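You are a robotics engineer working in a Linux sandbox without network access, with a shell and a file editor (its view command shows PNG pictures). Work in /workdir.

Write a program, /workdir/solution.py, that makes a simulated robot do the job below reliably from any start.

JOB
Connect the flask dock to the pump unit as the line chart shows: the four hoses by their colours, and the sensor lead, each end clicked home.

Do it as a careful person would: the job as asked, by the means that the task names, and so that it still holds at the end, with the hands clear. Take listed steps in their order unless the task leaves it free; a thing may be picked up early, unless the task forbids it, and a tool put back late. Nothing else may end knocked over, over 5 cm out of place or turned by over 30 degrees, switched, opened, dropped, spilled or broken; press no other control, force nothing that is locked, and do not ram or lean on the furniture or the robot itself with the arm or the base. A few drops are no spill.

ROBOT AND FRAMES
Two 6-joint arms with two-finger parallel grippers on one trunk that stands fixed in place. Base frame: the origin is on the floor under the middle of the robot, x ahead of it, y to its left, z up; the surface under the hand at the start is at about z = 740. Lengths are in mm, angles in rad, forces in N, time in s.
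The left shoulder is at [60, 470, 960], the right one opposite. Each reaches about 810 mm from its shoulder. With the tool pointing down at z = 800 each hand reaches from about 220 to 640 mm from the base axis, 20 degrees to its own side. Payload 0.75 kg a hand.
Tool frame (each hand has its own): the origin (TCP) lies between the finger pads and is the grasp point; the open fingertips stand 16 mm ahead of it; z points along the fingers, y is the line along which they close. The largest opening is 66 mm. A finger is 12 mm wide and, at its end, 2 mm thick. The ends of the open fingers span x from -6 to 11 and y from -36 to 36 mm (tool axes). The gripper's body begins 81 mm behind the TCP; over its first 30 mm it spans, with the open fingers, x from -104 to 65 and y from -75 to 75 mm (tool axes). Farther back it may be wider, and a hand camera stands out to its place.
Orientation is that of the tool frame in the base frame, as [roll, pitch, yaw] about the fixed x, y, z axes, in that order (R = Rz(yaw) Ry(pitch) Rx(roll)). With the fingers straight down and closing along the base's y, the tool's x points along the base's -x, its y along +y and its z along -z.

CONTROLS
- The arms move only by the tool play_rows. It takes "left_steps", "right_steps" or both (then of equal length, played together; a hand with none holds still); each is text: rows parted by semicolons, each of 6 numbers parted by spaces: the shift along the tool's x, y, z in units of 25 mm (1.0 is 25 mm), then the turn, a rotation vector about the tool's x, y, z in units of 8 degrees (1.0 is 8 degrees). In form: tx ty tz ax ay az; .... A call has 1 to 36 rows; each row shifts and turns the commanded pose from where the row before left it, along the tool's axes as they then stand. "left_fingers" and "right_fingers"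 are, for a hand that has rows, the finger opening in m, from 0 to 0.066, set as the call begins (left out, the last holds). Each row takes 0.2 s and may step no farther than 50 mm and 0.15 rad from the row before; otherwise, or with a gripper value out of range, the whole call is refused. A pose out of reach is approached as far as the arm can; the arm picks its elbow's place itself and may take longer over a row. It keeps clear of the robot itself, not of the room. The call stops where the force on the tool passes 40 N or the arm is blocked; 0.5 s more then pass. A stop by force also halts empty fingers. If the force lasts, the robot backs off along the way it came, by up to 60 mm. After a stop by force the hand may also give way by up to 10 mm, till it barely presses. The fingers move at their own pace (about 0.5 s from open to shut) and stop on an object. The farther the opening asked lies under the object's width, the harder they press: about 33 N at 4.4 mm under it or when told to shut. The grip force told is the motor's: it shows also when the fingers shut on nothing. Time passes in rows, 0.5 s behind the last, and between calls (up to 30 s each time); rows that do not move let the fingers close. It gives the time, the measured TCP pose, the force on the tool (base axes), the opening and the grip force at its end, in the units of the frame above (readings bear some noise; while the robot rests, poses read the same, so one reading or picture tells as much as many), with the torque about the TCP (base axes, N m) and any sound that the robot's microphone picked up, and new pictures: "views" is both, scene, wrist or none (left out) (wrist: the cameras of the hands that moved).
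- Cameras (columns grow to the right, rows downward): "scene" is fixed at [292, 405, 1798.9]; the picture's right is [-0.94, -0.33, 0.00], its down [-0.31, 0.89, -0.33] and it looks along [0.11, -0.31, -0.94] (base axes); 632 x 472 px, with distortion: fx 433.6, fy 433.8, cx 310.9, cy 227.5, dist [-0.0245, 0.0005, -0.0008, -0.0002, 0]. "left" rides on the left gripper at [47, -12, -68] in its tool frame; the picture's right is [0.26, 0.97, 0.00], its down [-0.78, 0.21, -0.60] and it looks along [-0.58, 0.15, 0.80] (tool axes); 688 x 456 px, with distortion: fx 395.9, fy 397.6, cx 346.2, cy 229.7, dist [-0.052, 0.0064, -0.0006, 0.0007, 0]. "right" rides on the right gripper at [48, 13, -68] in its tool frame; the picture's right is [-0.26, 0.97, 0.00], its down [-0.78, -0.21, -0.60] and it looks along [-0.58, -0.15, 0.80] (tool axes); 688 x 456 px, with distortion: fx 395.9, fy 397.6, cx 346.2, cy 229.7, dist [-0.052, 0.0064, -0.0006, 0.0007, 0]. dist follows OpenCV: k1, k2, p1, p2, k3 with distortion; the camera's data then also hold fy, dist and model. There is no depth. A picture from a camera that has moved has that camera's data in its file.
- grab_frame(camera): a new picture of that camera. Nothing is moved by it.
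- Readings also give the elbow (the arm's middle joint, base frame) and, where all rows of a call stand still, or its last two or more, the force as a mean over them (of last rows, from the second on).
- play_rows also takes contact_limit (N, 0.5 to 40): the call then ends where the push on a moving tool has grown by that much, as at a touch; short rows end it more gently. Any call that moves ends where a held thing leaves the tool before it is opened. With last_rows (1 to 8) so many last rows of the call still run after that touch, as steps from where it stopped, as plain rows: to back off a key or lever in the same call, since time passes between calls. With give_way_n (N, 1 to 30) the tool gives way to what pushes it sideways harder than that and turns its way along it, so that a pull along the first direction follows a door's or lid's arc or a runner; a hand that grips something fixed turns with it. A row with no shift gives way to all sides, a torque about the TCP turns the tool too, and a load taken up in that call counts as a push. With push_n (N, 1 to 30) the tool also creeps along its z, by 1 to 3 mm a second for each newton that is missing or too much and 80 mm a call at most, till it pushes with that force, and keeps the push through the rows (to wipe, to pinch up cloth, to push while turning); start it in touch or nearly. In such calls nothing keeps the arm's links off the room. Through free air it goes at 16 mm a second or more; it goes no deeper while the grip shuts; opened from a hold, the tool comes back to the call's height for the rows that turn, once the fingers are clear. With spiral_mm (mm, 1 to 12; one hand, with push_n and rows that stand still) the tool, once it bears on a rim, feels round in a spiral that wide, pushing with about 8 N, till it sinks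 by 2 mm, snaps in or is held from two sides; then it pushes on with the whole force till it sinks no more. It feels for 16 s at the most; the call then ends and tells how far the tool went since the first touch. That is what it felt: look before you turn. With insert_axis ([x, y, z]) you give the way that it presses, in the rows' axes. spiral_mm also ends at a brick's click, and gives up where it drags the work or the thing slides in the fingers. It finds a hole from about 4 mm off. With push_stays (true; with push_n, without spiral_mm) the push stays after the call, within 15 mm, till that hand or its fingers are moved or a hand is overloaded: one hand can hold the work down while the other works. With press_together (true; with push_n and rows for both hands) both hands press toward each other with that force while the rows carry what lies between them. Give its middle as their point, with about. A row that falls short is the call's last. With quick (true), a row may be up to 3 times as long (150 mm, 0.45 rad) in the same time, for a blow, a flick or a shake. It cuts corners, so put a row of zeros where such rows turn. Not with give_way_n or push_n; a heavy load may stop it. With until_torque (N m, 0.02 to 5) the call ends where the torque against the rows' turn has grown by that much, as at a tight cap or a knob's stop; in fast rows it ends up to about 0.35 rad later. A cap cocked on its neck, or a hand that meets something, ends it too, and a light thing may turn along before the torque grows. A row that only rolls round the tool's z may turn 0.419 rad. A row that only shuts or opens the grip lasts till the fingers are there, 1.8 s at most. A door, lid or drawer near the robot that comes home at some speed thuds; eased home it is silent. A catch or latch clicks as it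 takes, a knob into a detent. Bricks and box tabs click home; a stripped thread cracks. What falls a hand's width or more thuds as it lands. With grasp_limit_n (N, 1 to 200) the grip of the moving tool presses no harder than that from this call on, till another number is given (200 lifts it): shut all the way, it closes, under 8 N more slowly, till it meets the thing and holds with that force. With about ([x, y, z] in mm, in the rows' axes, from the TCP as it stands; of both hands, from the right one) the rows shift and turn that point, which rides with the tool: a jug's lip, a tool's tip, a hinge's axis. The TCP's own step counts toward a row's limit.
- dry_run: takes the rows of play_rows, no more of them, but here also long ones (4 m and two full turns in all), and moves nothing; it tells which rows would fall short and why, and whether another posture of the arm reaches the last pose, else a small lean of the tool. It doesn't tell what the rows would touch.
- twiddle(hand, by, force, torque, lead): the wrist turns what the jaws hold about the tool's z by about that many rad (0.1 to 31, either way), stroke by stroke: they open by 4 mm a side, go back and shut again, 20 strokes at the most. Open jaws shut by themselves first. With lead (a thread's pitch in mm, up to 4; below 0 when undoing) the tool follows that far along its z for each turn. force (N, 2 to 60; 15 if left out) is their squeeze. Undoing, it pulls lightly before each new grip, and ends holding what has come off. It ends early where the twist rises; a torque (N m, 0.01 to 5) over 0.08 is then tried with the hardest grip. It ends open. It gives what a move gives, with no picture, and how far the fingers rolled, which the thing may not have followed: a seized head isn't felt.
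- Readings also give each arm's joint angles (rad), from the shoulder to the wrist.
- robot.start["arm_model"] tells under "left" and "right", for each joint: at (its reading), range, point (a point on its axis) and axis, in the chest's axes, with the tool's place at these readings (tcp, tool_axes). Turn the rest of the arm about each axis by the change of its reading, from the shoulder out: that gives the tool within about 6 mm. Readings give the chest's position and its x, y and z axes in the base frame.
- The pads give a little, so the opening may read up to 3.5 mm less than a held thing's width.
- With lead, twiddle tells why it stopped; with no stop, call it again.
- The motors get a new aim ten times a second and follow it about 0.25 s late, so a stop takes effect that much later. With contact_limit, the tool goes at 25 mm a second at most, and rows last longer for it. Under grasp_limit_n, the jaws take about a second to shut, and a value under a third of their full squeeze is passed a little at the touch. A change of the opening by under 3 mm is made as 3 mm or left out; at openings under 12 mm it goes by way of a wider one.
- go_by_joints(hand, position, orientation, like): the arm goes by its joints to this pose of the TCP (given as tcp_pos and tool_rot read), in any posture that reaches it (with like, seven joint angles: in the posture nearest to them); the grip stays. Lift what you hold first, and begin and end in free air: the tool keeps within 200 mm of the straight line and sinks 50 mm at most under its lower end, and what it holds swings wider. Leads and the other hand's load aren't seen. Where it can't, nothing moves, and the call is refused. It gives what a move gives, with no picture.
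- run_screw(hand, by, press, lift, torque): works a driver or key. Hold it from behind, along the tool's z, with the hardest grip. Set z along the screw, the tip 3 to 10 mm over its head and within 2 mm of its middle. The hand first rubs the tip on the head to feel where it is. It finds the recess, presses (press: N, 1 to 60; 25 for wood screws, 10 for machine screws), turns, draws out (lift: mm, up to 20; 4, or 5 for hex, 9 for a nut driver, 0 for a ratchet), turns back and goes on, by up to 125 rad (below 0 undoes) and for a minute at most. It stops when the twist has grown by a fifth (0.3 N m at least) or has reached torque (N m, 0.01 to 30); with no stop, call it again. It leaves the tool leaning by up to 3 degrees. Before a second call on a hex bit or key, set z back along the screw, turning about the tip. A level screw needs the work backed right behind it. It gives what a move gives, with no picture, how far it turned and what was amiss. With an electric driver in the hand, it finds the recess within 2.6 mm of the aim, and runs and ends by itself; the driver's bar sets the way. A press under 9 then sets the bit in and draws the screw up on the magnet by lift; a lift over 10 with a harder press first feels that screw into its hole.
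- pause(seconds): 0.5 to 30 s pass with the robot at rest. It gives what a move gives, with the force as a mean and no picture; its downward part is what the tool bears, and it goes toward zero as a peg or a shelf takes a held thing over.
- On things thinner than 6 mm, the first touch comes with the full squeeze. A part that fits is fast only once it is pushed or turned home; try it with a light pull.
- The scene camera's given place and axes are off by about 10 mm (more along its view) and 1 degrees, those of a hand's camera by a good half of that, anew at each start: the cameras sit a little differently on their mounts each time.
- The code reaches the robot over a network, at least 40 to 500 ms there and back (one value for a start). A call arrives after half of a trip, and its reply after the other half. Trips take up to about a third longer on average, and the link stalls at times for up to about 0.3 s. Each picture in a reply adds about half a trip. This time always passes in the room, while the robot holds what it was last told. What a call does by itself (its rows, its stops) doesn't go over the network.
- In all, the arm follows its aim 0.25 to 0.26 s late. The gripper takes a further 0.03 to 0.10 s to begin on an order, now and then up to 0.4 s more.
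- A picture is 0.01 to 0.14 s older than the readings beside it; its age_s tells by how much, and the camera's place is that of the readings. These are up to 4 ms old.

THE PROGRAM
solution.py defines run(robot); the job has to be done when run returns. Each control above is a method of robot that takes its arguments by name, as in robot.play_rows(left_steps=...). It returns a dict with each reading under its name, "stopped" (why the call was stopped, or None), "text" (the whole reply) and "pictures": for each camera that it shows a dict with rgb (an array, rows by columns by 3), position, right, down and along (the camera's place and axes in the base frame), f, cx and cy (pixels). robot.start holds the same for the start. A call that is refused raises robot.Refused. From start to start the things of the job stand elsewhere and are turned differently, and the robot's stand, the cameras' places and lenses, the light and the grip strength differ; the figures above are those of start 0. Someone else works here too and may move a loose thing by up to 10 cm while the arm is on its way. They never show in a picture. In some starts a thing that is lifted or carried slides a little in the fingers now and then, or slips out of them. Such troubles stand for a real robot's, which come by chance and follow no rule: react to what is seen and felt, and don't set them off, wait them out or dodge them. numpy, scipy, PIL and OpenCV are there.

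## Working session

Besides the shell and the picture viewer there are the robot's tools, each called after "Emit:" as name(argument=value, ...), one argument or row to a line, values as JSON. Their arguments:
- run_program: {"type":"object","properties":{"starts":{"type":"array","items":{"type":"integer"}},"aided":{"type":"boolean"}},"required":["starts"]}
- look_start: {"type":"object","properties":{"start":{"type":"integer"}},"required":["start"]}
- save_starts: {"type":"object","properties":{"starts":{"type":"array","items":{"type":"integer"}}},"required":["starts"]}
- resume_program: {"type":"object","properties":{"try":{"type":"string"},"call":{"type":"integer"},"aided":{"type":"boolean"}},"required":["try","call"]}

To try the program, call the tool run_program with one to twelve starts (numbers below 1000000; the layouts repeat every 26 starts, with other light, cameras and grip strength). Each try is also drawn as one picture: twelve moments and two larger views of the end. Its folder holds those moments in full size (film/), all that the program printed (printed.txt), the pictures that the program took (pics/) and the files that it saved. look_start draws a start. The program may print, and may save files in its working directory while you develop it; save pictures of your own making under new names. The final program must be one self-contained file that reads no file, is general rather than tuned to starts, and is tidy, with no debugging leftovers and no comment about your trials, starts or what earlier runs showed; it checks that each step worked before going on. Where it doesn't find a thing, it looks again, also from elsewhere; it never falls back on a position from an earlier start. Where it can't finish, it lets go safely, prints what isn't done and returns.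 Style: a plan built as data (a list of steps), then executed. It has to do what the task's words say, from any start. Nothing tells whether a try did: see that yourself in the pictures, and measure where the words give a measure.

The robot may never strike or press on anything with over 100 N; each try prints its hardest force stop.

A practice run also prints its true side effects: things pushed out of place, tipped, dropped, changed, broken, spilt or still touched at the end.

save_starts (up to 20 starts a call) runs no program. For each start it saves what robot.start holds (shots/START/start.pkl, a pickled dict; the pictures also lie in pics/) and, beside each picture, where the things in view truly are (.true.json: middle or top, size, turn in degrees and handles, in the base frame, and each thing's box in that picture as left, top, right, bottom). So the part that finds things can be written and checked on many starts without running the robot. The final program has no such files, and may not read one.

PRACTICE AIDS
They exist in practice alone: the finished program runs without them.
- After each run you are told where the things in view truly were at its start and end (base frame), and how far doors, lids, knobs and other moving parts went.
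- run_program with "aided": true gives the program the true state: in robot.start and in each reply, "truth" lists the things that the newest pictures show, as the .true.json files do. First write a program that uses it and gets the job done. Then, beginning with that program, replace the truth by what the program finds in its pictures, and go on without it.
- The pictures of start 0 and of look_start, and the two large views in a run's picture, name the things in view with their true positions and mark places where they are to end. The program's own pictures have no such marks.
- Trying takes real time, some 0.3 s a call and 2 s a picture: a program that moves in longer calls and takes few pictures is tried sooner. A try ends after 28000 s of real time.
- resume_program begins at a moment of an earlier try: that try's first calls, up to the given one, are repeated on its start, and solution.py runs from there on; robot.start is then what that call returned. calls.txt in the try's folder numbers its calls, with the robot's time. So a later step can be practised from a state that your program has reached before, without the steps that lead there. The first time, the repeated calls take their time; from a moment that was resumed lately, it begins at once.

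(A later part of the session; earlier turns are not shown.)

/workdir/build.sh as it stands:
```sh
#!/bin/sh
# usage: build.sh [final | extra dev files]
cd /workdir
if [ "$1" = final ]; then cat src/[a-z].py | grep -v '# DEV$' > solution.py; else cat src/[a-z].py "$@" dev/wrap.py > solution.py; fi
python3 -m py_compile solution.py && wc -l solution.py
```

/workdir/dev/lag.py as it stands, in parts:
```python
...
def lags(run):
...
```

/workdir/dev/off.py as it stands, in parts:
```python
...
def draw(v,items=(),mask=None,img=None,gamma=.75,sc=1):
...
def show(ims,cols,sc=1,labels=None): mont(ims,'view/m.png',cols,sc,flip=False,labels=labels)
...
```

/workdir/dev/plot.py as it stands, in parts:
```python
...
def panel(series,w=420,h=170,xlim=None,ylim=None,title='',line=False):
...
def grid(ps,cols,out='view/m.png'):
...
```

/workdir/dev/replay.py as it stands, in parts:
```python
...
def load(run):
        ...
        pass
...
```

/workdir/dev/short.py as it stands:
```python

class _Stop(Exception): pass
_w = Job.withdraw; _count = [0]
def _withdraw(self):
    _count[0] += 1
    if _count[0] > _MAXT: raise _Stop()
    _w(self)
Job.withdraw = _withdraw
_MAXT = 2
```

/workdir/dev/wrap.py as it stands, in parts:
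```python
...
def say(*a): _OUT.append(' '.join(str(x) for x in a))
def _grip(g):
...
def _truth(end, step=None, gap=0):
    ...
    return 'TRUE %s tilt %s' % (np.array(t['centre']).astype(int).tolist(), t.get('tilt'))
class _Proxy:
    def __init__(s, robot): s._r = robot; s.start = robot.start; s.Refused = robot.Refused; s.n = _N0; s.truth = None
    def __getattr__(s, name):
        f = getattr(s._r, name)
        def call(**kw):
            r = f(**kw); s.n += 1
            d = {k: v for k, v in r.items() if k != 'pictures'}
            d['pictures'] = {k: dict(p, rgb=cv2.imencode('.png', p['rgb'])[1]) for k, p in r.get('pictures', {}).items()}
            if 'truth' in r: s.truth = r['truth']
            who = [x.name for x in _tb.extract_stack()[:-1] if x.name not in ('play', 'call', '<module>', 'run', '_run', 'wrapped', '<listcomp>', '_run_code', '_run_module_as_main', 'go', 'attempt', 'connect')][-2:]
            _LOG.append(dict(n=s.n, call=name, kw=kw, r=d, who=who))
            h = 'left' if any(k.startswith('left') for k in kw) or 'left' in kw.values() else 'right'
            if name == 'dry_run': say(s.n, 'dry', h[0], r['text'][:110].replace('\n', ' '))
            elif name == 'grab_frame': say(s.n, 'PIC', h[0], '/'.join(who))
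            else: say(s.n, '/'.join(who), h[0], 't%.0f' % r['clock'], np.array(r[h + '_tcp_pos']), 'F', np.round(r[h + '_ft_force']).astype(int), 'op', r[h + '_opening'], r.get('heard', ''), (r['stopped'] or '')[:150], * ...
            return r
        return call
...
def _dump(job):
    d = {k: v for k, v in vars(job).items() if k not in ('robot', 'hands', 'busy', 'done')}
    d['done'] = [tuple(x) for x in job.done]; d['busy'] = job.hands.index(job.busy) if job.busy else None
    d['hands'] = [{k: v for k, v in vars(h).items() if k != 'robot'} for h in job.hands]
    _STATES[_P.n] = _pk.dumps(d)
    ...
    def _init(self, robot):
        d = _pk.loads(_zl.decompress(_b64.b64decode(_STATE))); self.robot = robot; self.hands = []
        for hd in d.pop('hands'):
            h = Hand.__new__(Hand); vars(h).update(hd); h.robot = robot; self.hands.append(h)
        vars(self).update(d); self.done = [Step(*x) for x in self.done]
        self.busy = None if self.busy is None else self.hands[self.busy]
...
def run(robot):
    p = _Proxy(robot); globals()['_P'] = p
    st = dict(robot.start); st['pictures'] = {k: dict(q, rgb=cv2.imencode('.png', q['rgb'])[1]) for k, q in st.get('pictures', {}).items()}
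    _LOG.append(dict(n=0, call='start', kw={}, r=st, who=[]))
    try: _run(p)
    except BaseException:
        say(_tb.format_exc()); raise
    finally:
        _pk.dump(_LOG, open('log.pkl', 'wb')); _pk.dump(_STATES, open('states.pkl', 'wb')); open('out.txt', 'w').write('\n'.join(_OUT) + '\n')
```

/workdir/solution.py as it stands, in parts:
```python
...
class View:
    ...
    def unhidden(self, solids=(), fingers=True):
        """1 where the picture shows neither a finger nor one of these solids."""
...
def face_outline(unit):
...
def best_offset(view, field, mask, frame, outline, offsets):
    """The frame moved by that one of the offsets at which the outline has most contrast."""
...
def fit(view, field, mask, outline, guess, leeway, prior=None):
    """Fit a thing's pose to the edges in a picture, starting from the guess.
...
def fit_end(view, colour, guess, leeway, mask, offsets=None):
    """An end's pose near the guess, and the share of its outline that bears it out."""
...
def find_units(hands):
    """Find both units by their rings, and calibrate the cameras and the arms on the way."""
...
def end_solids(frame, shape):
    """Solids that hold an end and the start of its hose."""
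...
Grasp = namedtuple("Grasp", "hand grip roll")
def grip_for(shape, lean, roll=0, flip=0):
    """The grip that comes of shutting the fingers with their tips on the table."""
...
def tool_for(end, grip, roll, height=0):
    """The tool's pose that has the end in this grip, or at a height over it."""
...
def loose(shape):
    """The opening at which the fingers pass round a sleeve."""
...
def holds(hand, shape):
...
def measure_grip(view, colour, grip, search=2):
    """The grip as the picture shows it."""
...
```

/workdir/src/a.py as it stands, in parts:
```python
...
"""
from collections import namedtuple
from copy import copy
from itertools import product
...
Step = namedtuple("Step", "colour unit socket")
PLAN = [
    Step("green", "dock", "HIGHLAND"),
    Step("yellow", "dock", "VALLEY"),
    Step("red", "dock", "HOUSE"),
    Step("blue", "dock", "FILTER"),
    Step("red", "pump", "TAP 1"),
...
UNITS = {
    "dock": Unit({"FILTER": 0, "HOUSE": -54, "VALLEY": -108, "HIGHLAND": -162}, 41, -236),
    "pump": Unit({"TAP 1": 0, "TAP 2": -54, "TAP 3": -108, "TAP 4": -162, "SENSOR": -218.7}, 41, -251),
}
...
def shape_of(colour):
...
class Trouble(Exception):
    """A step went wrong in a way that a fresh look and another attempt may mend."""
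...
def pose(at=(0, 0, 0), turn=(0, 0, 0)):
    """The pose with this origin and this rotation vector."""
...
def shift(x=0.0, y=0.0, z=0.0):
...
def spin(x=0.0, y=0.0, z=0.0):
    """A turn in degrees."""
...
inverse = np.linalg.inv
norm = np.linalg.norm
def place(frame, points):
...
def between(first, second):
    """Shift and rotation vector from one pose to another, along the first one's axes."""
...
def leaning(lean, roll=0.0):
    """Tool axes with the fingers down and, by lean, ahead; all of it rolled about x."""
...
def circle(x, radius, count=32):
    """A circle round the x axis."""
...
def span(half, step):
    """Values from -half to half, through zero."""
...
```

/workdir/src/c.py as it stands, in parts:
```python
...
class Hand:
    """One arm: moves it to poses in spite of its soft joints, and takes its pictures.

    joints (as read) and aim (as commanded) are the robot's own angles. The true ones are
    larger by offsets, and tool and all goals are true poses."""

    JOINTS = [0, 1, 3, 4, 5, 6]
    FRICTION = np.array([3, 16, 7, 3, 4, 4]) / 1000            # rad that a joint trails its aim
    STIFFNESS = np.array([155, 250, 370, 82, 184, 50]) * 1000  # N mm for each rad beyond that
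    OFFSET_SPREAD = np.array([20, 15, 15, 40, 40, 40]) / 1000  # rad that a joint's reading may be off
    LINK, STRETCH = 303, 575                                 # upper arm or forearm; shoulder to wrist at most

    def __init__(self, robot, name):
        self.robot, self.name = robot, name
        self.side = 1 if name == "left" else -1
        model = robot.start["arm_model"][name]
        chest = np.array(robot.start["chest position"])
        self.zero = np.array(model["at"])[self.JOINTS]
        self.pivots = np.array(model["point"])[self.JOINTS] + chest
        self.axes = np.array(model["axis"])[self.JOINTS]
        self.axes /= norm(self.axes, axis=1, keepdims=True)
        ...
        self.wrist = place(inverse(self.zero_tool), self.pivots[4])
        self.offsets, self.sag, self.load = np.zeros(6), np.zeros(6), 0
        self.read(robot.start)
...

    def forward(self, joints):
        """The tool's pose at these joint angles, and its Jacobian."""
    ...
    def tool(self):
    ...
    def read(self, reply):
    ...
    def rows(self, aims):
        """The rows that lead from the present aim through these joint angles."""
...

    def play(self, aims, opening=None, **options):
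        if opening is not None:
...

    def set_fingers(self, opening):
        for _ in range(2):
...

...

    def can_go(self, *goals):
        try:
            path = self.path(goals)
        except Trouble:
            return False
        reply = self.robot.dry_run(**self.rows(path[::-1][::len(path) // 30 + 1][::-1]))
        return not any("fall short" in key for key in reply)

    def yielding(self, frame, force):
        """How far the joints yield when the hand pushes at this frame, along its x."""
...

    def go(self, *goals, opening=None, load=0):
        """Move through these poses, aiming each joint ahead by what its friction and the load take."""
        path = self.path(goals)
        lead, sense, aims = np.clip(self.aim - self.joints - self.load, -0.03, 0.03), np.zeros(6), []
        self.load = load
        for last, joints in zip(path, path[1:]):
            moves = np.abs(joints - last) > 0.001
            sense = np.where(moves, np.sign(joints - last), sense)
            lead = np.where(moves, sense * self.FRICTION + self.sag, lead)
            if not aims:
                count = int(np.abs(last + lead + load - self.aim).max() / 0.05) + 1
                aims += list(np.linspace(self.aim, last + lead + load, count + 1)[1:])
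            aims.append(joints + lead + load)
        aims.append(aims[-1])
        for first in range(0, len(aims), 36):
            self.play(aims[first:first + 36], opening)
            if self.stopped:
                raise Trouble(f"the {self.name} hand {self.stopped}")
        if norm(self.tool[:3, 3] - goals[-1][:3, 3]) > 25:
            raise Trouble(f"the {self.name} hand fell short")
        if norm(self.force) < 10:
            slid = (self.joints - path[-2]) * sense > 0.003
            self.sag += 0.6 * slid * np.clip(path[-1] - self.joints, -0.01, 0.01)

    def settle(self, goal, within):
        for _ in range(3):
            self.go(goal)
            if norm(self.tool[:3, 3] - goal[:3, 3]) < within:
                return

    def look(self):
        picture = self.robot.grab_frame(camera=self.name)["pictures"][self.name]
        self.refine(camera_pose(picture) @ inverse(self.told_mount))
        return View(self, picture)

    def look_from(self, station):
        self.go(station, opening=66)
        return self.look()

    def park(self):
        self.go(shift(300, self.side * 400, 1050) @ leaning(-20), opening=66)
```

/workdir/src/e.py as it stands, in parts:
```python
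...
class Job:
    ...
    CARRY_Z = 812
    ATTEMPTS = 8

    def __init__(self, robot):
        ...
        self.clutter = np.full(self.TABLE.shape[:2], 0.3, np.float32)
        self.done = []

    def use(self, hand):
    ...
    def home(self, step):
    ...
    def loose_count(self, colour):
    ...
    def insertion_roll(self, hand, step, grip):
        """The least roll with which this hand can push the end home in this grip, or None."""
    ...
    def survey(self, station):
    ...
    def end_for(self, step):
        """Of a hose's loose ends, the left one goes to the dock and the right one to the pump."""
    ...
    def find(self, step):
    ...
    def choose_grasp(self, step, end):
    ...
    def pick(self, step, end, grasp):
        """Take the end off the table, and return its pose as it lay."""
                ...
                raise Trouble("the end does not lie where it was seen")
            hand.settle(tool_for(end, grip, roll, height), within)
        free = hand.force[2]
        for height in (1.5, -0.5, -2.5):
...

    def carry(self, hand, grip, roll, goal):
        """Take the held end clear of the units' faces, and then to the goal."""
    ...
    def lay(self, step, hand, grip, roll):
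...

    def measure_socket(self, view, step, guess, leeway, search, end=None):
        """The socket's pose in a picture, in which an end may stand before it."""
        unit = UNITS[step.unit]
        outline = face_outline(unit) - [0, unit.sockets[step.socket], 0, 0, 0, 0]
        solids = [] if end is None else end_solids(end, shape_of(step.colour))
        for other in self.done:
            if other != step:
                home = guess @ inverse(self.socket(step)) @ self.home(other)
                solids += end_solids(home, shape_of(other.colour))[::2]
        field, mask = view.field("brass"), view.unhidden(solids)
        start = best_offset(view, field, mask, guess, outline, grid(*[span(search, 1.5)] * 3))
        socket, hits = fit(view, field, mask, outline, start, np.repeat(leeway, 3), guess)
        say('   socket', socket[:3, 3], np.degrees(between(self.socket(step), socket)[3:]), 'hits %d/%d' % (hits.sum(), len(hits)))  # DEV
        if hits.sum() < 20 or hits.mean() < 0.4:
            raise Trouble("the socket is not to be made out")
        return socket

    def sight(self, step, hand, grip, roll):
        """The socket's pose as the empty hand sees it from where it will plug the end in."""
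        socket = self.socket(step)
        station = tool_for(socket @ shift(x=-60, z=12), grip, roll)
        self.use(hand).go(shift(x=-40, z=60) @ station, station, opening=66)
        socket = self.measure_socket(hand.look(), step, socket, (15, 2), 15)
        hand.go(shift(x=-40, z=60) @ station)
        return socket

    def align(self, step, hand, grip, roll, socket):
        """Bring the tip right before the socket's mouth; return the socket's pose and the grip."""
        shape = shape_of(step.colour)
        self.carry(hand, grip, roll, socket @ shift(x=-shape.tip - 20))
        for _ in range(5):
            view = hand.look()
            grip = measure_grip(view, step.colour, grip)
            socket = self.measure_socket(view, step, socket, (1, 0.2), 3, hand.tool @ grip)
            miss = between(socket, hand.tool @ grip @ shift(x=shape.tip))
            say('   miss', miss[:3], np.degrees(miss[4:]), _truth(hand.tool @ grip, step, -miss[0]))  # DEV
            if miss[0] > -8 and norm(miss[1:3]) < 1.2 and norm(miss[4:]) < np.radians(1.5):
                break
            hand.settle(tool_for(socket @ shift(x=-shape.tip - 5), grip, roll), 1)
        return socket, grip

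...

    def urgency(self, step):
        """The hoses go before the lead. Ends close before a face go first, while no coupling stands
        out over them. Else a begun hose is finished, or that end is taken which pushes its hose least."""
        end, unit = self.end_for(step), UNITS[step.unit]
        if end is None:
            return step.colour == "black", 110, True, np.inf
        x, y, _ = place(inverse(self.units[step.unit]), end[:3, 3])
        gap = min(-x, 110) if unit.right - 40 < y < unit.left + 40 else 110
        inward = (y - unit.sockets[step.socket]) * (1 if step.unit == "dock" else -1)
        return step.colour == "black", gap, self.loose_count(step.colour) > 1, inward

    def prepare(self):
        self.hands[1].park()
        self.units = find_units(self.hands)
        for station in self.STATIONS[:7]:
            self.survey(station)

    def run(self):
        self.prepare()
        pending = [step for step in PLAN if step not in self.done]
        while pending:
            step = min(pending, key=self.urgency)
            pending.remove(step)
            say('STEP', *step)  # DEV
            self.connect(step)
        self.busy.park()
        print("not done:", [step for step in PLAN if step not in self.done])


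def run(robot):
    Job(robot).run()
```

```bash
cd /workdir && awk '/^STEP red pump/{n=1} /^STEP yellow/{n=0} n' runs/022_start18/out.txt | grep -vE "PIC|dry . every|survey/look|use/park" | head -32 | cut -c1-140
```

```text
STEP red pump TAP 1
   checkpoint 85
   ends yellow ([300, -202, 746], -90)
   ends black ([422, -332, 749], -94)
   ends green ([232, -250, 748], -90)
   ends yellow ([299, -206, 747], -90)
   ends red ([318, -229, 747], -86)
   ends blue ([381, -170, 745], -89)
   ends black ([421, -333, 750], -93)
   grasp right roll 0 at [ 1.2  0.  12.4] lean 22.0 yaw 0.0 corner 6.4 -4.8
92 _attempt2/sight r t152 [445.   -2.6 805.8] F [-5 -7  2] op 66.0  
   socket [512.1  -2.6 786.1] [-0.1  0.  -0.7] hits 186/191
94 _attempt2/sight r t155 [405.   -3.1 862.5] F [ 5  9 -1] op 66.0  
95 _attempt2/pick r t160 [ 324.9 -215.7  839.7] F [0 1 2] op 25.3  
   hover [ 321.2 -230.2  749.9] -86 pitch -1 support 0.55 TRUE [321, -234, 749] tilt 90
97 pick/settle r t162 [ 327.6 -229.3  785.8] F [1 2 2] op 25.3  
   hover [ 322.3 -229.9  749.4] -87 pitch 1 support 0.99 TRUE [321, -234, 749] tilt 90
99 pick/settle r t163 [ 327.6 -227.4  773.5] F [-3 -4  1] op 25.3  
100 _attempt2/pick r t165 [ 331.5 -224.7  766.6] F [ 1 -5 11] op 25.3  
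101 pick/set_fingers r t166 [ 331.6 -223.9  766.4] F [-1 -3  6] op 15.4  
102 _attempt2 r t168 [ 328.  -227.1  788.5] F [ 2  4 -4] op 15.4  
   grip at [ 1.3 -0.  17.7] lean 21.3 yaw 1.2 corner 4.6 0.0 support 0.73
   insertion roll None
   lay at [ 356.7 -231.7  748.5] -90
105 lay/carry r t171 [ 361.8 -226.1  778.1] F [1 1 2] op 15.4  
106 _attempt2/lay r t172 [ 362.4 -225.8  769.1] F [0 0 1] op 15.4  
107 lay/set_fingers r t173 [ 362.2 -226.   768.7] F [-1  1  2] op 25.5  
108 _attempt2/lay r t175 [ 362.9 -228.5  833.9] F [ 0 -1 -4] op 25.5  
   checkpoint 108
   ends green ([231, -250, 748], -90)
   ends yellow ([299, -204, 746], -88)
   ends red ([352, -229, 746], -87)
```

```bash
cd /workdir && awk '/^STEP red pump/{n=1} /^STEP yellow/{n=0} n' runs/022_start44/out.txt | grep -vE "PIC|dry . every|survey/look|use/park|  ends" | sed -n 18,62p | cut -c1-140; cat > dev/t13.py <<'EOF'
from replay import *
L,H,V,J=load('022_start18')
show([draw(V[i]) for i in (96,98,103)],3,.7)
for l in L[60:66]: print(l['r']['text'][:700]);print()
EOF
python3 dev/t13.py | head -30 | cut -c1-260
```

```text
   lay at [ 357.4 -229.3  748.5] -90
100 lay/carry r t154 [ 361.5 -230.2  774.4] F [0 0 2] op 15.1  
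101 _attempt2/lay r t155 [ 361.2 -229.2  765.4] F [-5 -4  2] op 15.1  
102 lay/set_fingers r t156 [ 362.4 -227.9  764.7] F [-1 -1  2] op 25.2  
103 _attempt2/lay r t158 [ 362.5 -231.3  830.3] F [-1 -1 -4] op 25.2  
   checkpoint 103
   grasp right roll 0 at [ 1.2  0.  12.4] lean 22.0 yaw 0.0 corner 6.4 -4.8
107 _attempt2/sight r t168 [444.   -2.2 810.8] F [-5 -7  1] op 65.9  
   socket [513.   -2.4 785.4] [-0.2 -0.8 -0.6] hits 190/190
109 _attempt2/sight r t170 [406.4  -5.1 862.5] F [ 5  8 -2] op 65.9  
110 _attempt2/pick r t175 [ 359.6 -209.2  842.6] F [1 2 3] op 24.8  
   hover [ 356.1 -228.   749.4] -88 pitch 0 support 0.90 TRUE [355, -232, 748] tilt 90
112 pick/settle r t177 [ 361.  -224.9  787.3] F [2 2 2] op 24.8  
   hover [ 356.6 -227.7  748.9] -88 pitch 1 support 1.00 TRUE [355, -232, 748] tilt 90
114 pick/settle r t178 [ 360.6 -225.1  773.2] F [-4 -3  2] op 24.8  
115 _attempt2/pick r t180 [ 360.8 -224.5  763.6] F [-4 -3  2] op 24.8  
116 _attempt2/pick r t181 [ 360.3 -225.3  761.7] F [0 0 6] op 25.2  
117 pick/set_fingers r t182 [ 359.6 -225.2  761.5] F [-2  2 12] op 15.5  
118 _attempt2 r t184 [ 359.2 -226.4  786.8] F [ 0 -1 -4] op 15.1  
   grip at [ 1.  -0.1 13.2] lean 21.5 yaw -0.8 corner 6.0 -4.2 support 0.64
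   insertion roll 6
120 align/carry r t189 [456.3  -0.8 795. ] F [-6 -8  2] op 15.1  
   grip at [ 1.1 -0.1 13.2] lean 20.9 yaw -1.0 corner 6.0 -4.3 support 0.68
   socket [512.9  -2.2 785.6] [-0.1 -0.7 -0.7] hits 71/71
   miss [-20.5  -0.9  -1.9] [-0.5 -0.4] TRUE [460, -5, 783] tilt 90
122 align/settle r t191 [471.9  -1.7 794.7] F [-6 -9  0] op 15.1  
123 align/settle r t192 [472.   -2.  794.5] F [ 0  1 -2] op 15.1  
124 align/settle r t193 [471.5  -1.8 794.3] F [ 1  2 -2] op 15.1  
   grip at [ 1.  -0.1 13.4] lean 20.8 yaw -1.0 corner 5.8 -4.1 support 0.68
   socket [512.7  -2.  785.7] [ 0.1 -0.7 -0.9] hits 69/71
   miss [-5.2 -1.5 -3. ] [ 0.2 -0.1] TRUE [475, -6, 783] tilt 89
126 align/settle r t194 [471.7  -1.4 794.4] F [1 2 0] op 15.1  
127 align/settle r t196 [471.4  -1.2 794.3] F [ 4  7 -2] op 15.1  
128 align/settle r t197 [472.4  -1.8 794.4] F [ 5  7 -2] op 15.1  
   grip at [ 0.9 -0.1 13.5] lean 20.6 yaw -0.8 corner 5.7 -4.1 support 0.70
   socket [512.6  -2.1 785.4] [ 0.2 -0.7 -1. ] hits 69/70
   miss [-4.6 -1.3 -2.7] [-0.3  0.1] TRUE [476, -6, 783] tilt 90
130 align/settle r t198 [471.6  -0.9 795.9] F [-2 -5 -2] op 15.1  
131 align/settle r t200 [471.1  -0.6 794.1] F [ 4  5 -1] op 15.1  
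132 align/settle r t201 [470.7  -0.7 793.9] F [ 2  3 -2] op 15.1  
   grip at [ 0.9 -0.1 13.5] lean 20.5 yaw -0.6 corner 5.7 -4.0 support 0.71
   socket [512.7  -2.  785.5] [ 0.2 -0.7 -0.9] hits 68/74
   miss [-6.3 -0.3 -3.2] [0.1 0. ] TRUE [474, -5, 783] tilt 89
134 align/settle r t202 [471.9  -0.4 797.7] F [-3 -5 -1] op 15.1  
   grip at [ 0.9 -0.2 13.6] lean 20.3 yaw -0.5 corner 5.6 -4.0 support 0.73
clock: 104.0
left_tcp_pos: [363.0, 254.7, 780.8]
left_tool_rot: [3.131, 0.414, -1.705]
left_ft_force: [1.2, -1.5, 2.0]
left_moment: [0.06, 0.04, 0.02]
left_opening: 25.3
left_grip_force: 0.0
left_joint angles: [0.787, 0.565, 0.0, 1.82, -0.368, 1.056, 2.454]
left_elbow: [209.1, 320.9, 1181.9]
right_tcp_pos: [301.2, -410.4, 1047.5]
right_tool_rot: [-3.063, -0.344, -3.129]
right_ft_force: [1.1, 0.0, -4.1]
right_moment: [0.03, -0.15, 0.0]
right_opening: 66.0
right_grip_force: 0.0
right_joint angles: [0.243, -0.134, 0.0, 1.805, 0.0, 1.824, 0.215]
right_elbow: [78.0, -465.0, 1265.1]
left joints allow a turn about the tool's z of: [5.411, -0.524]
chest position: [-0.0, -0.2, 960.1]
chest axes: [[1.

taken

clock: 105.6
left_tcp_pos: [364.1, 253.8, 769.7]
left_tool_rot: [3.122, 0.419, -1.705]
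left_ft_force: [-4.7, 2.9, 2.6]
left_moment: [0.13, 0.05, 0.04]
left_opening: 25.3
left_grip_force: 0.0
```

View /workdir/view/m.png

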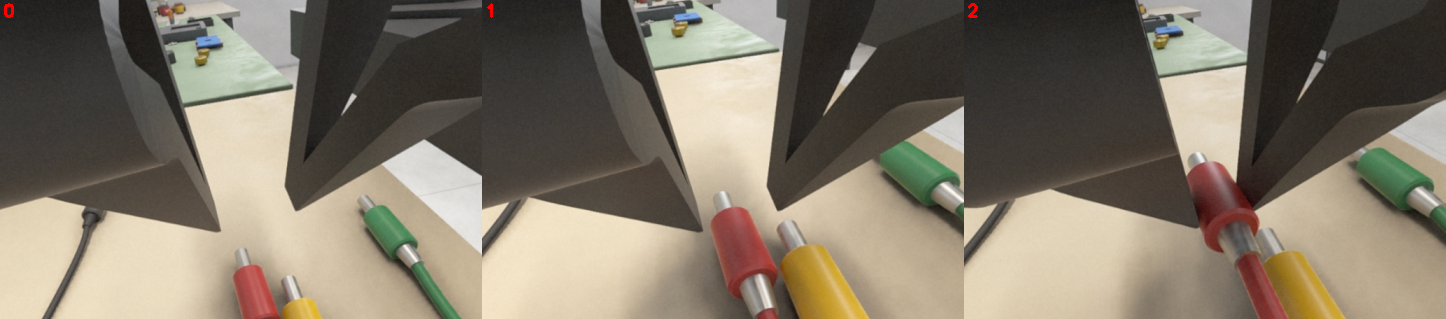

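```bash
cd /workdir && cat dev/lag.py dev/plot.py
```

```text
from off import *
def sv(h,T,q):
    try: return h.solve(T,q)
    except Trouble: return q
def lags(run):
    L=pickle.load(open(f'runs/{run}/log.pkl','rb'));rob=types.SimpleNamespace(start=L[0]['r']);H={n:Hand(rob,n) for n in('left','right')};out=[]
    for l in L[1:]:
        if l['call']!='play_rows':continue
        for n,h in H.items():
            if n+'_steps' not in l['kw']:continue
            q0=h.joints;T=getattr(h,"T",h.forward(h.aim)[0]);qa=[sv(h,T,q0)]
            for row in l['kw'][n+'_steps'].split(';'):
                s=np.array(row.split(),float);T=T@pose(s[:3]*25,s[3:]*np.radians(8));qa.append(sv(h,T,qa[-1]))
            h.read(l['r'])
            h.T=h.forward(h.joints)[0] if h.stopped else T
            if h.stopped: continue
            out.append(dict(n=l['n'],hand=n,q0=q0,q=h.joints,qa=np.array(qa),tool=h.forward(h.joints)[0],who=l['who'],F=np.array(l['r'][n+'_ft_force'])))
    return out
if __name__=='__main__':
  for run in sys.argv[1:]:
    O=lags(run)
    for n in('left','right'):
        o=[x for x in O if x['hand']==n and x['tool'][2,3]>768 and np.abs(x['F']).max()<12]
        s=f'{run} {n[0]} '
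        for j in range(6):
            for sg in(1,-1):
                v=[(x['qa'][-1,j]-x['q'][j])*1e3 for x in o if (x['q'][j]-x['q0'][j])*sg>.004 and (x['qa'][-1,j]-x['qa'][-2,j])*sg>.0007]
                s+=' %.0f±%.0f'%(np.median(v),np.std(v)) if v else ' -'
            s+=' |'
        print(s)
import cv2,numpy as np
def panel(series,w=420,h=170,xlim=None,ylim=None,title='',line=False):
    im=np.full((h,w,3),255,np.uint8)
    X=np.concatenate([s[0] for s in series]);Y=np.concatenate([s[1] for s in series])
    x0,x1=xlim or (X.min(),X.max());y0,y1=ylim or (Y.min(),Y.max())
    dy=(y1-y0)*.05+1e-9;y0-=dy;y1+=dy
    f=lambda x,y:(int((np.clip(x,x0,x1)-x0)/(x1-x0+1e-9)*(w-10)+5),int(h-(y-y0)/(y1-y0)*h))
    cv2.line(im,f(x0,0),f(x1,0),(200,200,200));cv2.line(im,f(0,y0),f(0,y1),(200,200,200))
    cols=[(255,0,0),(0,0,255),(0,150,0),(0,0,0),(200,0,200),(0,150,200)]
    for s,c in zip(series,cols):
        pts=[f(x,y) for x,y in zip(*s)]
        for p in pts: cv2.circle(im,p,2,c,-1)
        if line: cv2.polylines(im,[np.array(pts)],False,c)
    cv2.putText(im,f'{title} x[{x0:.3g},{x1:.3g}] y[{y0:.3g},{y1:.3g}]',(3,12),0,0.42,(0,0,0),1)
    cv2.rectangle(im,(0,0),(w-1,h-1),(0,0,0))
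    return im
def grid(ps,cols,out='view/m.png'):
    while len(ps)%cols: ps.append(np.full_like(ps[0],255))
    cv2.imwrite(out,np.vstack([np.hstack(ps[k:k+cols]) for k in range(0,len(ps),cols)]))
```

```bash
cd /workdir && cat > dev/t14.py <<'EOF'
from lag import *
import plot
def reach(h,q):
    T,J=h.forward(q);return np.hypot(*(T[:3,3]-h.pivots[1])[:2])
ps=[]
for run in sys.argv[1:]:
    O=lags(run);L=pickle.load(open(f'runs/{run}/log.pkl','rb'));rob=types.SimpleNamespace(start=L[0]['r'])
    for n in('left','right'):
        h=Hand(rob,n)
        o=[x for x in O if x['hand']==n and x['tool'][2,3]>768 and 'insert' not in x['who'] and len(x['qa'])>2]
        for j in (0,1,2):
            ser=[]
            for sg in(1,-1):
                v=[(reach(h,x['q']),(x['qa'][-1,j]-x['q'][j])*1e3) for x in o if (x['q'][j]-x['q0'][j])*sg>.002 and (x['qa'][-1,j]-x['qa'][-3,j])*sg>.0007]
                ser.append(np.array(v).T)
            v=[(reach(h,x['q']),(x['qa'][-1,j]-x['q'][j])*1e3) for x in o if abs(x['q'][j]-x['q0'][j])<.001];ser.append(np.array(v).T)
            ps.append(plot.panel(ser,xlim=(200,650),ylim=(-30,30) if j==1 else (-15,15),title=f'{run} {n} j{j}',h=200))
plot.grid(ps,3)
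EOF
python3 dev/t14.py 022_start18 022_start44
```

```text
(no output)
```

View /workdir/view/m.png

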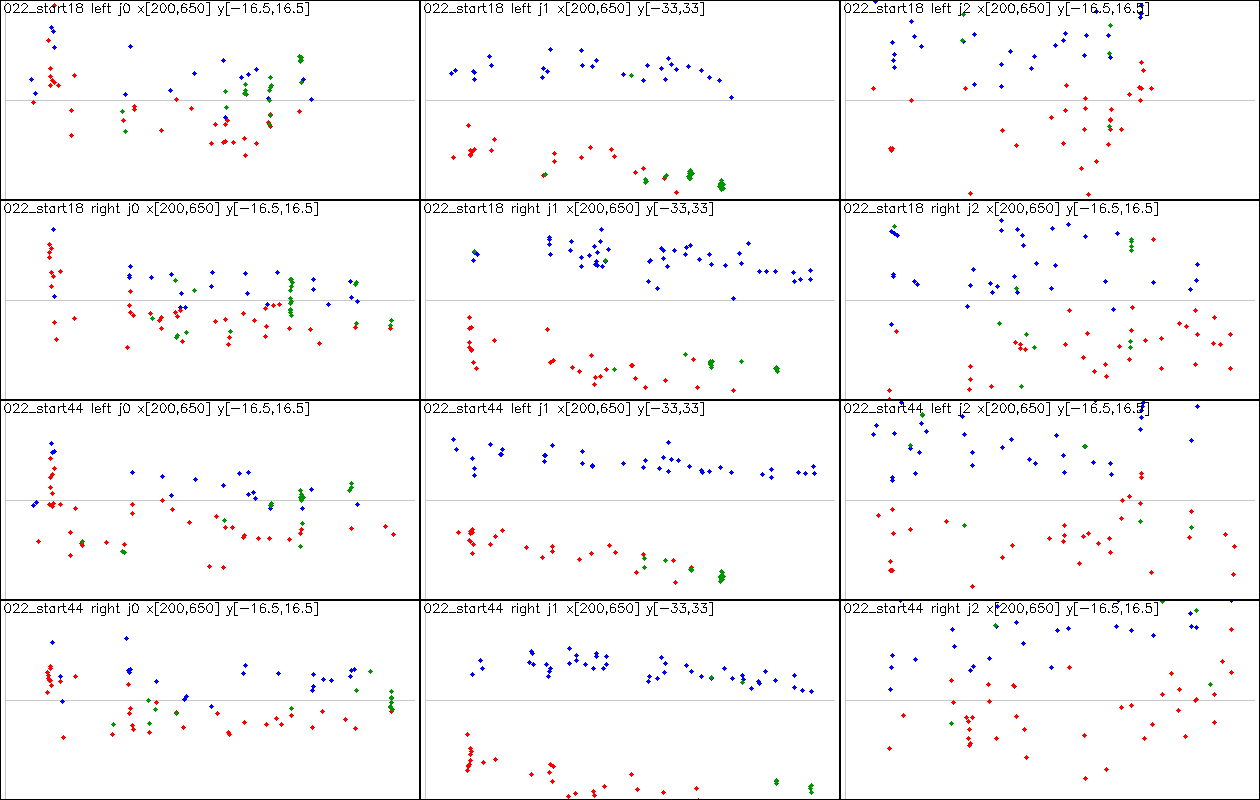

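```bash
cd /workdir && python3 - <<'EOF'
def sub(f,a,b):
    s=open(f).read(); assert s.count(a)==1,(f,a,s.count(a)); open(f,'w').write(s.replace(a,b))
def cut(f,a,b,new):
    s=open(f).read(); i=s.index(a); j=s.index(b,i) if b else len(s); open(f,'w').write(s[:i]+new+s[j:])
sub('src/a.py','from collections import namedtuple\n','from collections import Counter, namedtuple\nfrom contextlib import suppress\n')
cut('src/c.py','    FRICTION =','    def __init__','''    # How far a joint trails its aim, in rad: turning back and forth, and more for each mm that the arm reaches out.
    TRAIL = np.array([[-3, -5, -7, -3, -4, -4], [3, 18, 7, 3, 4, 4]]) / 1e3
    DROOP = np.array([[0, -50, 0, 0, 0, 0], [0, -18, 0, 0, 0, 0]]) / 1e6
    STIFFNESS = np.array([155, 250, 370, 82, 184, 50]) * 1e3    # N mm for each rad beyond that
    OFFSET_SPREAD = np.array([20, 15, 15, 40, 40, 40]) / 1e3    # rad that a joint's reading may be off
    LINK, STRETCH = 303, 575                                    # upper arm or forearm; shoulder to wrist at most

''')
sub('src/c.py','self.offsets, self.sag, self.load = np.zeros(6), np.zeros(6), 0','self.offsets, self.trail, self.load = np.zeros(6), self.TRAIL.copy(), 0')
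cut('src/c.py','    def play(','    def set_fingers','''    def play(self, aims, opening=None):
        fingers = {} if opening is None else {self.name + "_fingers": opening / 1000}
        try:
            self.read(self.robot.play_rows(**self.rows(aims), **fingers))
        except self.robot.Refused as refusal:
            raise Trouble(f"a move was refused: {refusal}") from refusal
        self.aim, self.load = (self.joints, 0) if self.stopped else (aims[-1], self.load)

''')
cut('src/c.py','    def can_go','    def yielding','''    def can_go(self, *goals):
        try:
            path = self.path(goals)
            reply = self.robot.dry_run(**self.rows(path[::-1][::len(path) // 30 + 1][::-1]))
        except (Trouble, self.robot.Refused):
            return False
        return not any("fall short" in key for key in reply)

''')
cut('src/c.py','    def go(self','    def look(self','''    def go(self, *goals, opening=None, load=0):
        """Move through these poses, aiming each joint ahead by what its friction and the load take."""
        path = self.path(goals)
        lead, sense, aims = np.clip(self.aim - self.joints - self.load, -0.05, 0.05), np.zeros(6), []
        self.load = load
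        for last, joints in zip(path, path[1:]):
            moves = np.abs(joints - last) > 0.001
            sense = np.where(moves, np.sign(joints - last), sense)
            reach = norm((self.forward(joints)[0][:3, 3] - self.pivots[1])[:2])
            back, forth = self.trail + self.DROOP * reach
            lead = np.where(moves, np.where(sense > 0, forth, back), lead)
            if not aims:
                count = int(np.abs(last + lead + load - self.aim).max() / 0.05) + 1
                aims += list(np.linspace(self.aim, last + lead + load, count + 1)[1:])
            aims.append(joints + lead + load)
        aims.append(aims[-1])
        for first in range(0, len(aims), 36):
            self.play(aims[first:first + 36], opening)
            if self.stopped:
                raise Trouble(f"the {self.name} hand {self.stopped}")
        if norm(self.tool[:3, 3] - goals[-1][:3, 3]) > 20:
            if norm(self.force) < 20:
                self.aim = self.joints + lead + load
            raise Trouble(f"the {self.name} hand fell short")
        return path, sense

    def settle(self, goal, within, start):
        """Go to a pose through free air. After a miss, mend the joints' trails and come at it again from the start."""
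        for run_up in ([], [start, start], [start, start]):
            path, sense = self.go(*run_up, goal)
            slid = (self.joints - path[-2]) * sense > 0.002
            shares = np.where([sense < 0, sense > 0], 0.7, 0.5 * slid)
            self.trail = np.clip(self.trail + shares * (path[-1] - self.joints), self.TRAIL - 0.015, self.TRAIL + 0.015)
            if norm(self.tool[:3, 3] - goal[:3, 3]) < within:
                return

''')
cut('src/c.py','    def park',None,'''    def park(self):
        for _ in range(3):
            with suppress(Trouble):
                self.go(shift(300, self.side * 400, 1050) @ leaning(-20), opening=66)
                return

    def withdraw(self):
        """Let go, and rise clear of the work."""
        with suppress(Trouble):
            self.set_fingers(max(self.opening, 25))
        for way in (-25 * self.tool[:3, 2], (-15, -10 * -self.side, 60)):
            with suppress(Trouble):
                self.go(pose(way) @ self.tool)
'''.replace('-10 * -self.side','10 * self.side'))

f='src/e.py'
sub(f,'    ATTEMPTS = 8\n','''    ATTEMPTS = 12
    PUSHES = (12, 0, 0), (18, 1, 1.5), (23, 2, 2.5), (28, 3, 0)     # force, wiggle in degrees, search radius
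''')
sub(f,'''        self.done = []
''','''        self.attempts = Counter()
        self.begun = set()                                  # steps whose end has been at its socket
        self.done = []
''')
sub(f,'''            hand.settle(tool_for(end, grip, roll, height), within)
''','''            hand.settle(tool_for(end, grip, roll, height), within, tool_for(end, grip, roll, height + 8))
''')
cut(f,'    def measure_socket','    def urgency','''    def measure_socket(self, view, step, guess, leeway, search, end=None):
        """The socket's pose in a picture, in which an end may stand before it."""
        unit = UNITS[step.unit]
        outline = face_outline(unit) - [0, unit.sockets[step.socket], 0, 0, 0, 0]
        solids = [] if end is None else end_solids(end, shape_of(step.colour))
        for other in self.done:
            solids += end_solids(guess @ inverse(self.socket(step)) @ self.home(other), shape_of(other.colour))[::2]
        field, mask = view.field("brass"), view.unhidden(solids)
        start = best_offset(view, field, mask, guess, outline, grid(*[span(search, 1.5)] * 3))
        socket, hits = fit(view, field, mask, outline, start, np.repeat(leeway, 3), guess)
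        say('   socket', socket[:3, 3], np.degrees(between(self.socket(step), socket)[3:]), 'hits %d/%d' % (hits.sum(), len(hits)))  # DEV
        if hits.sum() < 20 or hits.mean() < 0.4:
            raise Trouble("the socket is not to be made out")
        return socket

    def sight(self, step, hand, grip, roll, height=12):
        """The socket's pose as the empty hand sees it from where it plugs the end in, and that picture."""
        socket = self.socket(step)
        station = tool_for(socket @ shift(x=-60, z=height), grip, roll)
        above = shift(x=-40, z=72 - height) @ station
        self.use(hand).go(above, station, opening=66)
        view = hand.look()
        hand.go(above)
        return self.measure_socket(view, step, socket, (15, 2), 15), view

    def align(self, step, hand, grip, roll, socket):
        """Bring the tip right before the socket's mouth; return the socket's pose and the grip."""
        shape = shape_of(step.colour)
        self.carry(hand, grip, roll, socket @ shift(x=-shape.tip - 20))
        for _ in range(5):
            view = hand.look()
            grip = measure_grip(view, step.colour, grip)
            socket = self.measure_socket(view, step, socket, (1, 0.2), 3, hand.tool @ grip)
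            miss = between(socket, hand.tool @ grip @ shift(x=shape.tip))
            say('   miss', miss[:3], np.degrees(miss[4:]), _truth(hand.tool @ grip, step, -miss[0]))  # DEV
            if miss[0] > -8 and norm(miss[1:3]) < 1.2 and norm(miss[4:]) < np.radians(1.5):
                break
            goal, start = [tool_for(socket @ shift(x=-shape.tip - gap), grip, roll) for gap in (5, 15)]
            hand.settle(goal, 1.2, start)
        return socket, grip

    def insert(self, step, hand, grip, roll, socket):
        """Put the pin into the socket, push harder and harder till the end clicks home, and let go."""
        shape = shape_of(step.colour)

        def tool_with_tip(at, pitch=0, yaw=0):
            return tool_for(socket @ pose(at) @ spin(y=pitch, z=yaw) @ shift(x=-shape.tip), grip, roll)

        def tip():
            return place(inverse(socket) @ hand.tool @ grip, [shape.tip, 0, 0])

        def push(force, wiggle):
            turns = [*circle(0, wiggle, 4)[:, 1:], (0, 0)]
            with suppress(Trouble):
                hand.go(*[tool_with_tip(tip() + [4, 0, 0], *turn) for turn in turns], load=hand.yielding(socket, force))
            tell('pushed %d' % force)  # DEV

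        def tell(what):  # DEV
            m = between(socket, hand.tool @ grip @ shift(x=shape.tip))  # DEV
            say('   ', what, m[:3], np.degrees(m[3:]), _truth(hand.tool @ grip, step, 0))  # DEV

        self.begun.add(step)
        if tip()[0] < 0:
            hand.go(tool_with_tip((0, 0, 0)), tool_with_tip((7, 0, 0)))
            tell('entered')  # DEV
        if tip()[0] < 3.5:
            hand.go(*map(tool_with_tip, circle(1, 1.5, 10)), load=hand.yielding(socket, 6))
            tell('searched')  # DEV
        for force, wiggle, radius in self.PUSHES:
            if radius and tip()[0] < 6:
                hand.go(*map(tool_with_tip, circle(1, radius, 10)), load=hand.yielding(socket, 6))
                tell('searched')  # DEV
            push(force, wiggle)
            if "snap" in hand.heard or hand.stopped:
                break
        if "snap" not in hand.heard:
            hand.go(tool_with_tip((-15, 0, 0)))
            raise Trouble("the end did not click home")
        self.done.append(step)
        push(min(force + 2, 25), 0)
        hand.go(tool_with_tip(tip() - [1.5, 0, 0]))
        tell('relaxed')  # DEV
        hand.set_fingers(loose(shape))
        hand.go(tool_for(socket @ shift(x=-shape.front - 3), grip, roll, 25),
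                tool_for(socket @ shift(x=-70), grip, roll, 90))

    # ---- the steps of the plan

    def inspect(self, step):
        """Look at a socket. Return a grasp for an end in it, the socket's pose, and the end's or None."""
        shape = shape_of(step.colour)
        grip = grip_for(shape, 22)
        grasps = [Grasp(hand, grip, self.insertion_roll(hand, step, grip)) for hand in self.hands]
        grasps = [grasp for grasp in grasps if grasp.roll is not None]
        if not grasps:
            raise Trouble("neither hand can get at the socket")
        grasp = min(grasps, key=lambda grasp: abs(grasp.roll) + 5 * (grasp.hand is not self.busy))
        socket, view = self.sight(step, *grasp, height=35)
        offsets = grid(np.arange(-14, 2), [0], [0])
        end, support = fit_end(view, step.colour, socket @ shift(x=-shape.front), [6, 0.5, 0.5, 0.01, 4, 4],
                               view.unhidden(), offsets)
        say('   inspected', *step, between(socket @ shift(x=-shape.front), end)[:3], 'support %.2f' % support, _truth(end))  # DEV
        return grasp, socket, end if support > 0.4 else None

    def check(self, step):
        """Strike a step off the done ones unless its end is seen to sit home."""
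        _, socket, end = self.inspect(step)
        if end is None or between(socket, end)[0] < -shape_of(step.colour).front - 2.5:
            self.done.remove(step)
            raise Trouble("the end does not sit home")

    def attempt(self, step):
        """Plug the step's end in, or else lay it where that can be done."""
        end = None
        if step in self.begun:
            grasp, socket, end = self.inspect(step)
        in_socket = end is not None
        if not in_socket:
            end = self.find(step)
            grasp = self.choose_grasp(step, end)
            roll = self.insertion_roll(grasp.hand, step, grasp.grip)
            socket = None if roll is None else self.sight(step, grasp.hand, grasp.grip, roll)[0]
        hand, grip, roll = grasp
        say('   grasp', hand.name, 'roll', roll, _grip(grip))  # DEV
        end = self.pick(step, end, grasp)
        try:
            if not in_socket:
                hand.go(tool_for(end, grip, roll, 30))
            grip = measure_grip(hand.look(), step.colour, grip, 4)
            roll = grasp.roll if in_socket else self.insertion_roll(hand, step, grip)
            say('   insertion roll', roll)  # DEV
            if socket is not None and roll is not None:
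                if not in_socket:
                    socket, grip = self.align(step, hand, grip, roll, socket)
                self.insert(step, hand, grip, roll, socket)
        finally:
            if step not in self.done and holds(hand, shape_of(step.colour)):
                self.lay(step, hand, grip, grasp.roll)

    def guarded(self, action, step):
        try:
            action(step)
        except Trouble as trouble:
            print(f"{step.colour} to {step.socket}: {trouble}")
            say('TROUBLE', trouble)  # DEV
            self.busy.withdraw()

''')
cut(f,'    def urgency',None,'''    def urgency(self, step):
        """A step that keeps failing waits, and the hoses go before the lead. Ends close before a face go
        first, while no coupling stands out over them. Else a begun hose is finished, or that end is taken
        which pushes its hose least."""
        end, unit = self.end_for(step), UNITS[step.unit]
        rank = self.attempts[step] // 4, step.colour == "black"
        if end is None:
            return rank, 110, True, np.inf
        x, y, _ = place(inverse(self.units[step.unit]), end[:3, 3])
        gap = min(-x, 110) if unit.right - 40 < y < unit.left + 40 else 110
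        inward = (y - unit.sockets[step.socket]) * (1 if step.unit == "dock" else -1)
        return rank, gap, self.loose_count(step.colour) > 1, inward

    def pending(self):
        return [step for step in PLAN if step not in self.done and self.attempts[step] < self.ATTEMPTS]

    def prepare(self):
        self.hands[1].park()
        self.units = find_units(self.hands)
        for station in self.STATIONS[:7]:
            self.survey(station)

    def run(self):
        self.prepare()
        while self.pending():
            while self.pending():
                step = min(self.pending(), key=self.urgency)
                say('STEP', *step)  # DEV
                self.guarded(self.attempt, step)
                self.attempts[step] += 1
            for step in sorted(self.done, key=lambda step: self.socket(step)[1, 3]):
                self.guarded(self.check, step)


def run(robot):
    job = Job(robot)
    try:
        job.run()
    except Trouble as trouble:
        print(trouble)
    for hand in job.hands:
        hand.park()
    for step in PLAN:
        if step not in job.done:
            print(f"not done: the {step.colour} end to {step.socket} on the {step.unit}")
''')
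s=open('dev/wrap.py').read()
s=s.replace("not in ('robot', 'hands', 'busy', 'done')}","not in ('robot', 'hands', 'busy', 'done', 'begun', 'attempts')}")
s=s.replace("    d['hands'] = [","    d['begun'] = [tuple(x) for x in job.begun]; d['attempts'] = {tuple(k): v for k, v in job.attempts.items()}\n    d['hands'] = [")
s=s.replace("self.done = [Step(*x) for x in self.done]","self.done = [Step(*x) for x in self.done]; self.begun = {Step(*x) for x in self.begun}; self.attempts = Counter({Step(*k): v for k, v in self.attempts.items()})")
s=s.replace("'go', 'attempt', 'connect')","'go', 'attempt', '_attempt2', 'guarded')")
s=s.replace("r = f(**kw); s.n += 1","s.n += 1\n            if s.n > _N0 + globals().get('_MAXN', 900): raise _Stop()\n            r = f(**kw)")
s=s.replace("class _Proxy:","class _Stop(BaseException): pass\nclass _Proxy:")
s=s.replace("    except BaseException:\n","    except _Stop: say('CUT OFF'); print('CUT OFF')\n    except BaseException:\n")
open('dev/wrap.py','w').write(s)
open('dev/short.py','w').write('\n_MAXN = 750\n')
EOF
./build.sh dev/short.py; python3 -m pyflakes solution.py 2>&1 | head; nproc
```

```text
1187 solution.py
python3.13: No module named pyflakes
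2
```

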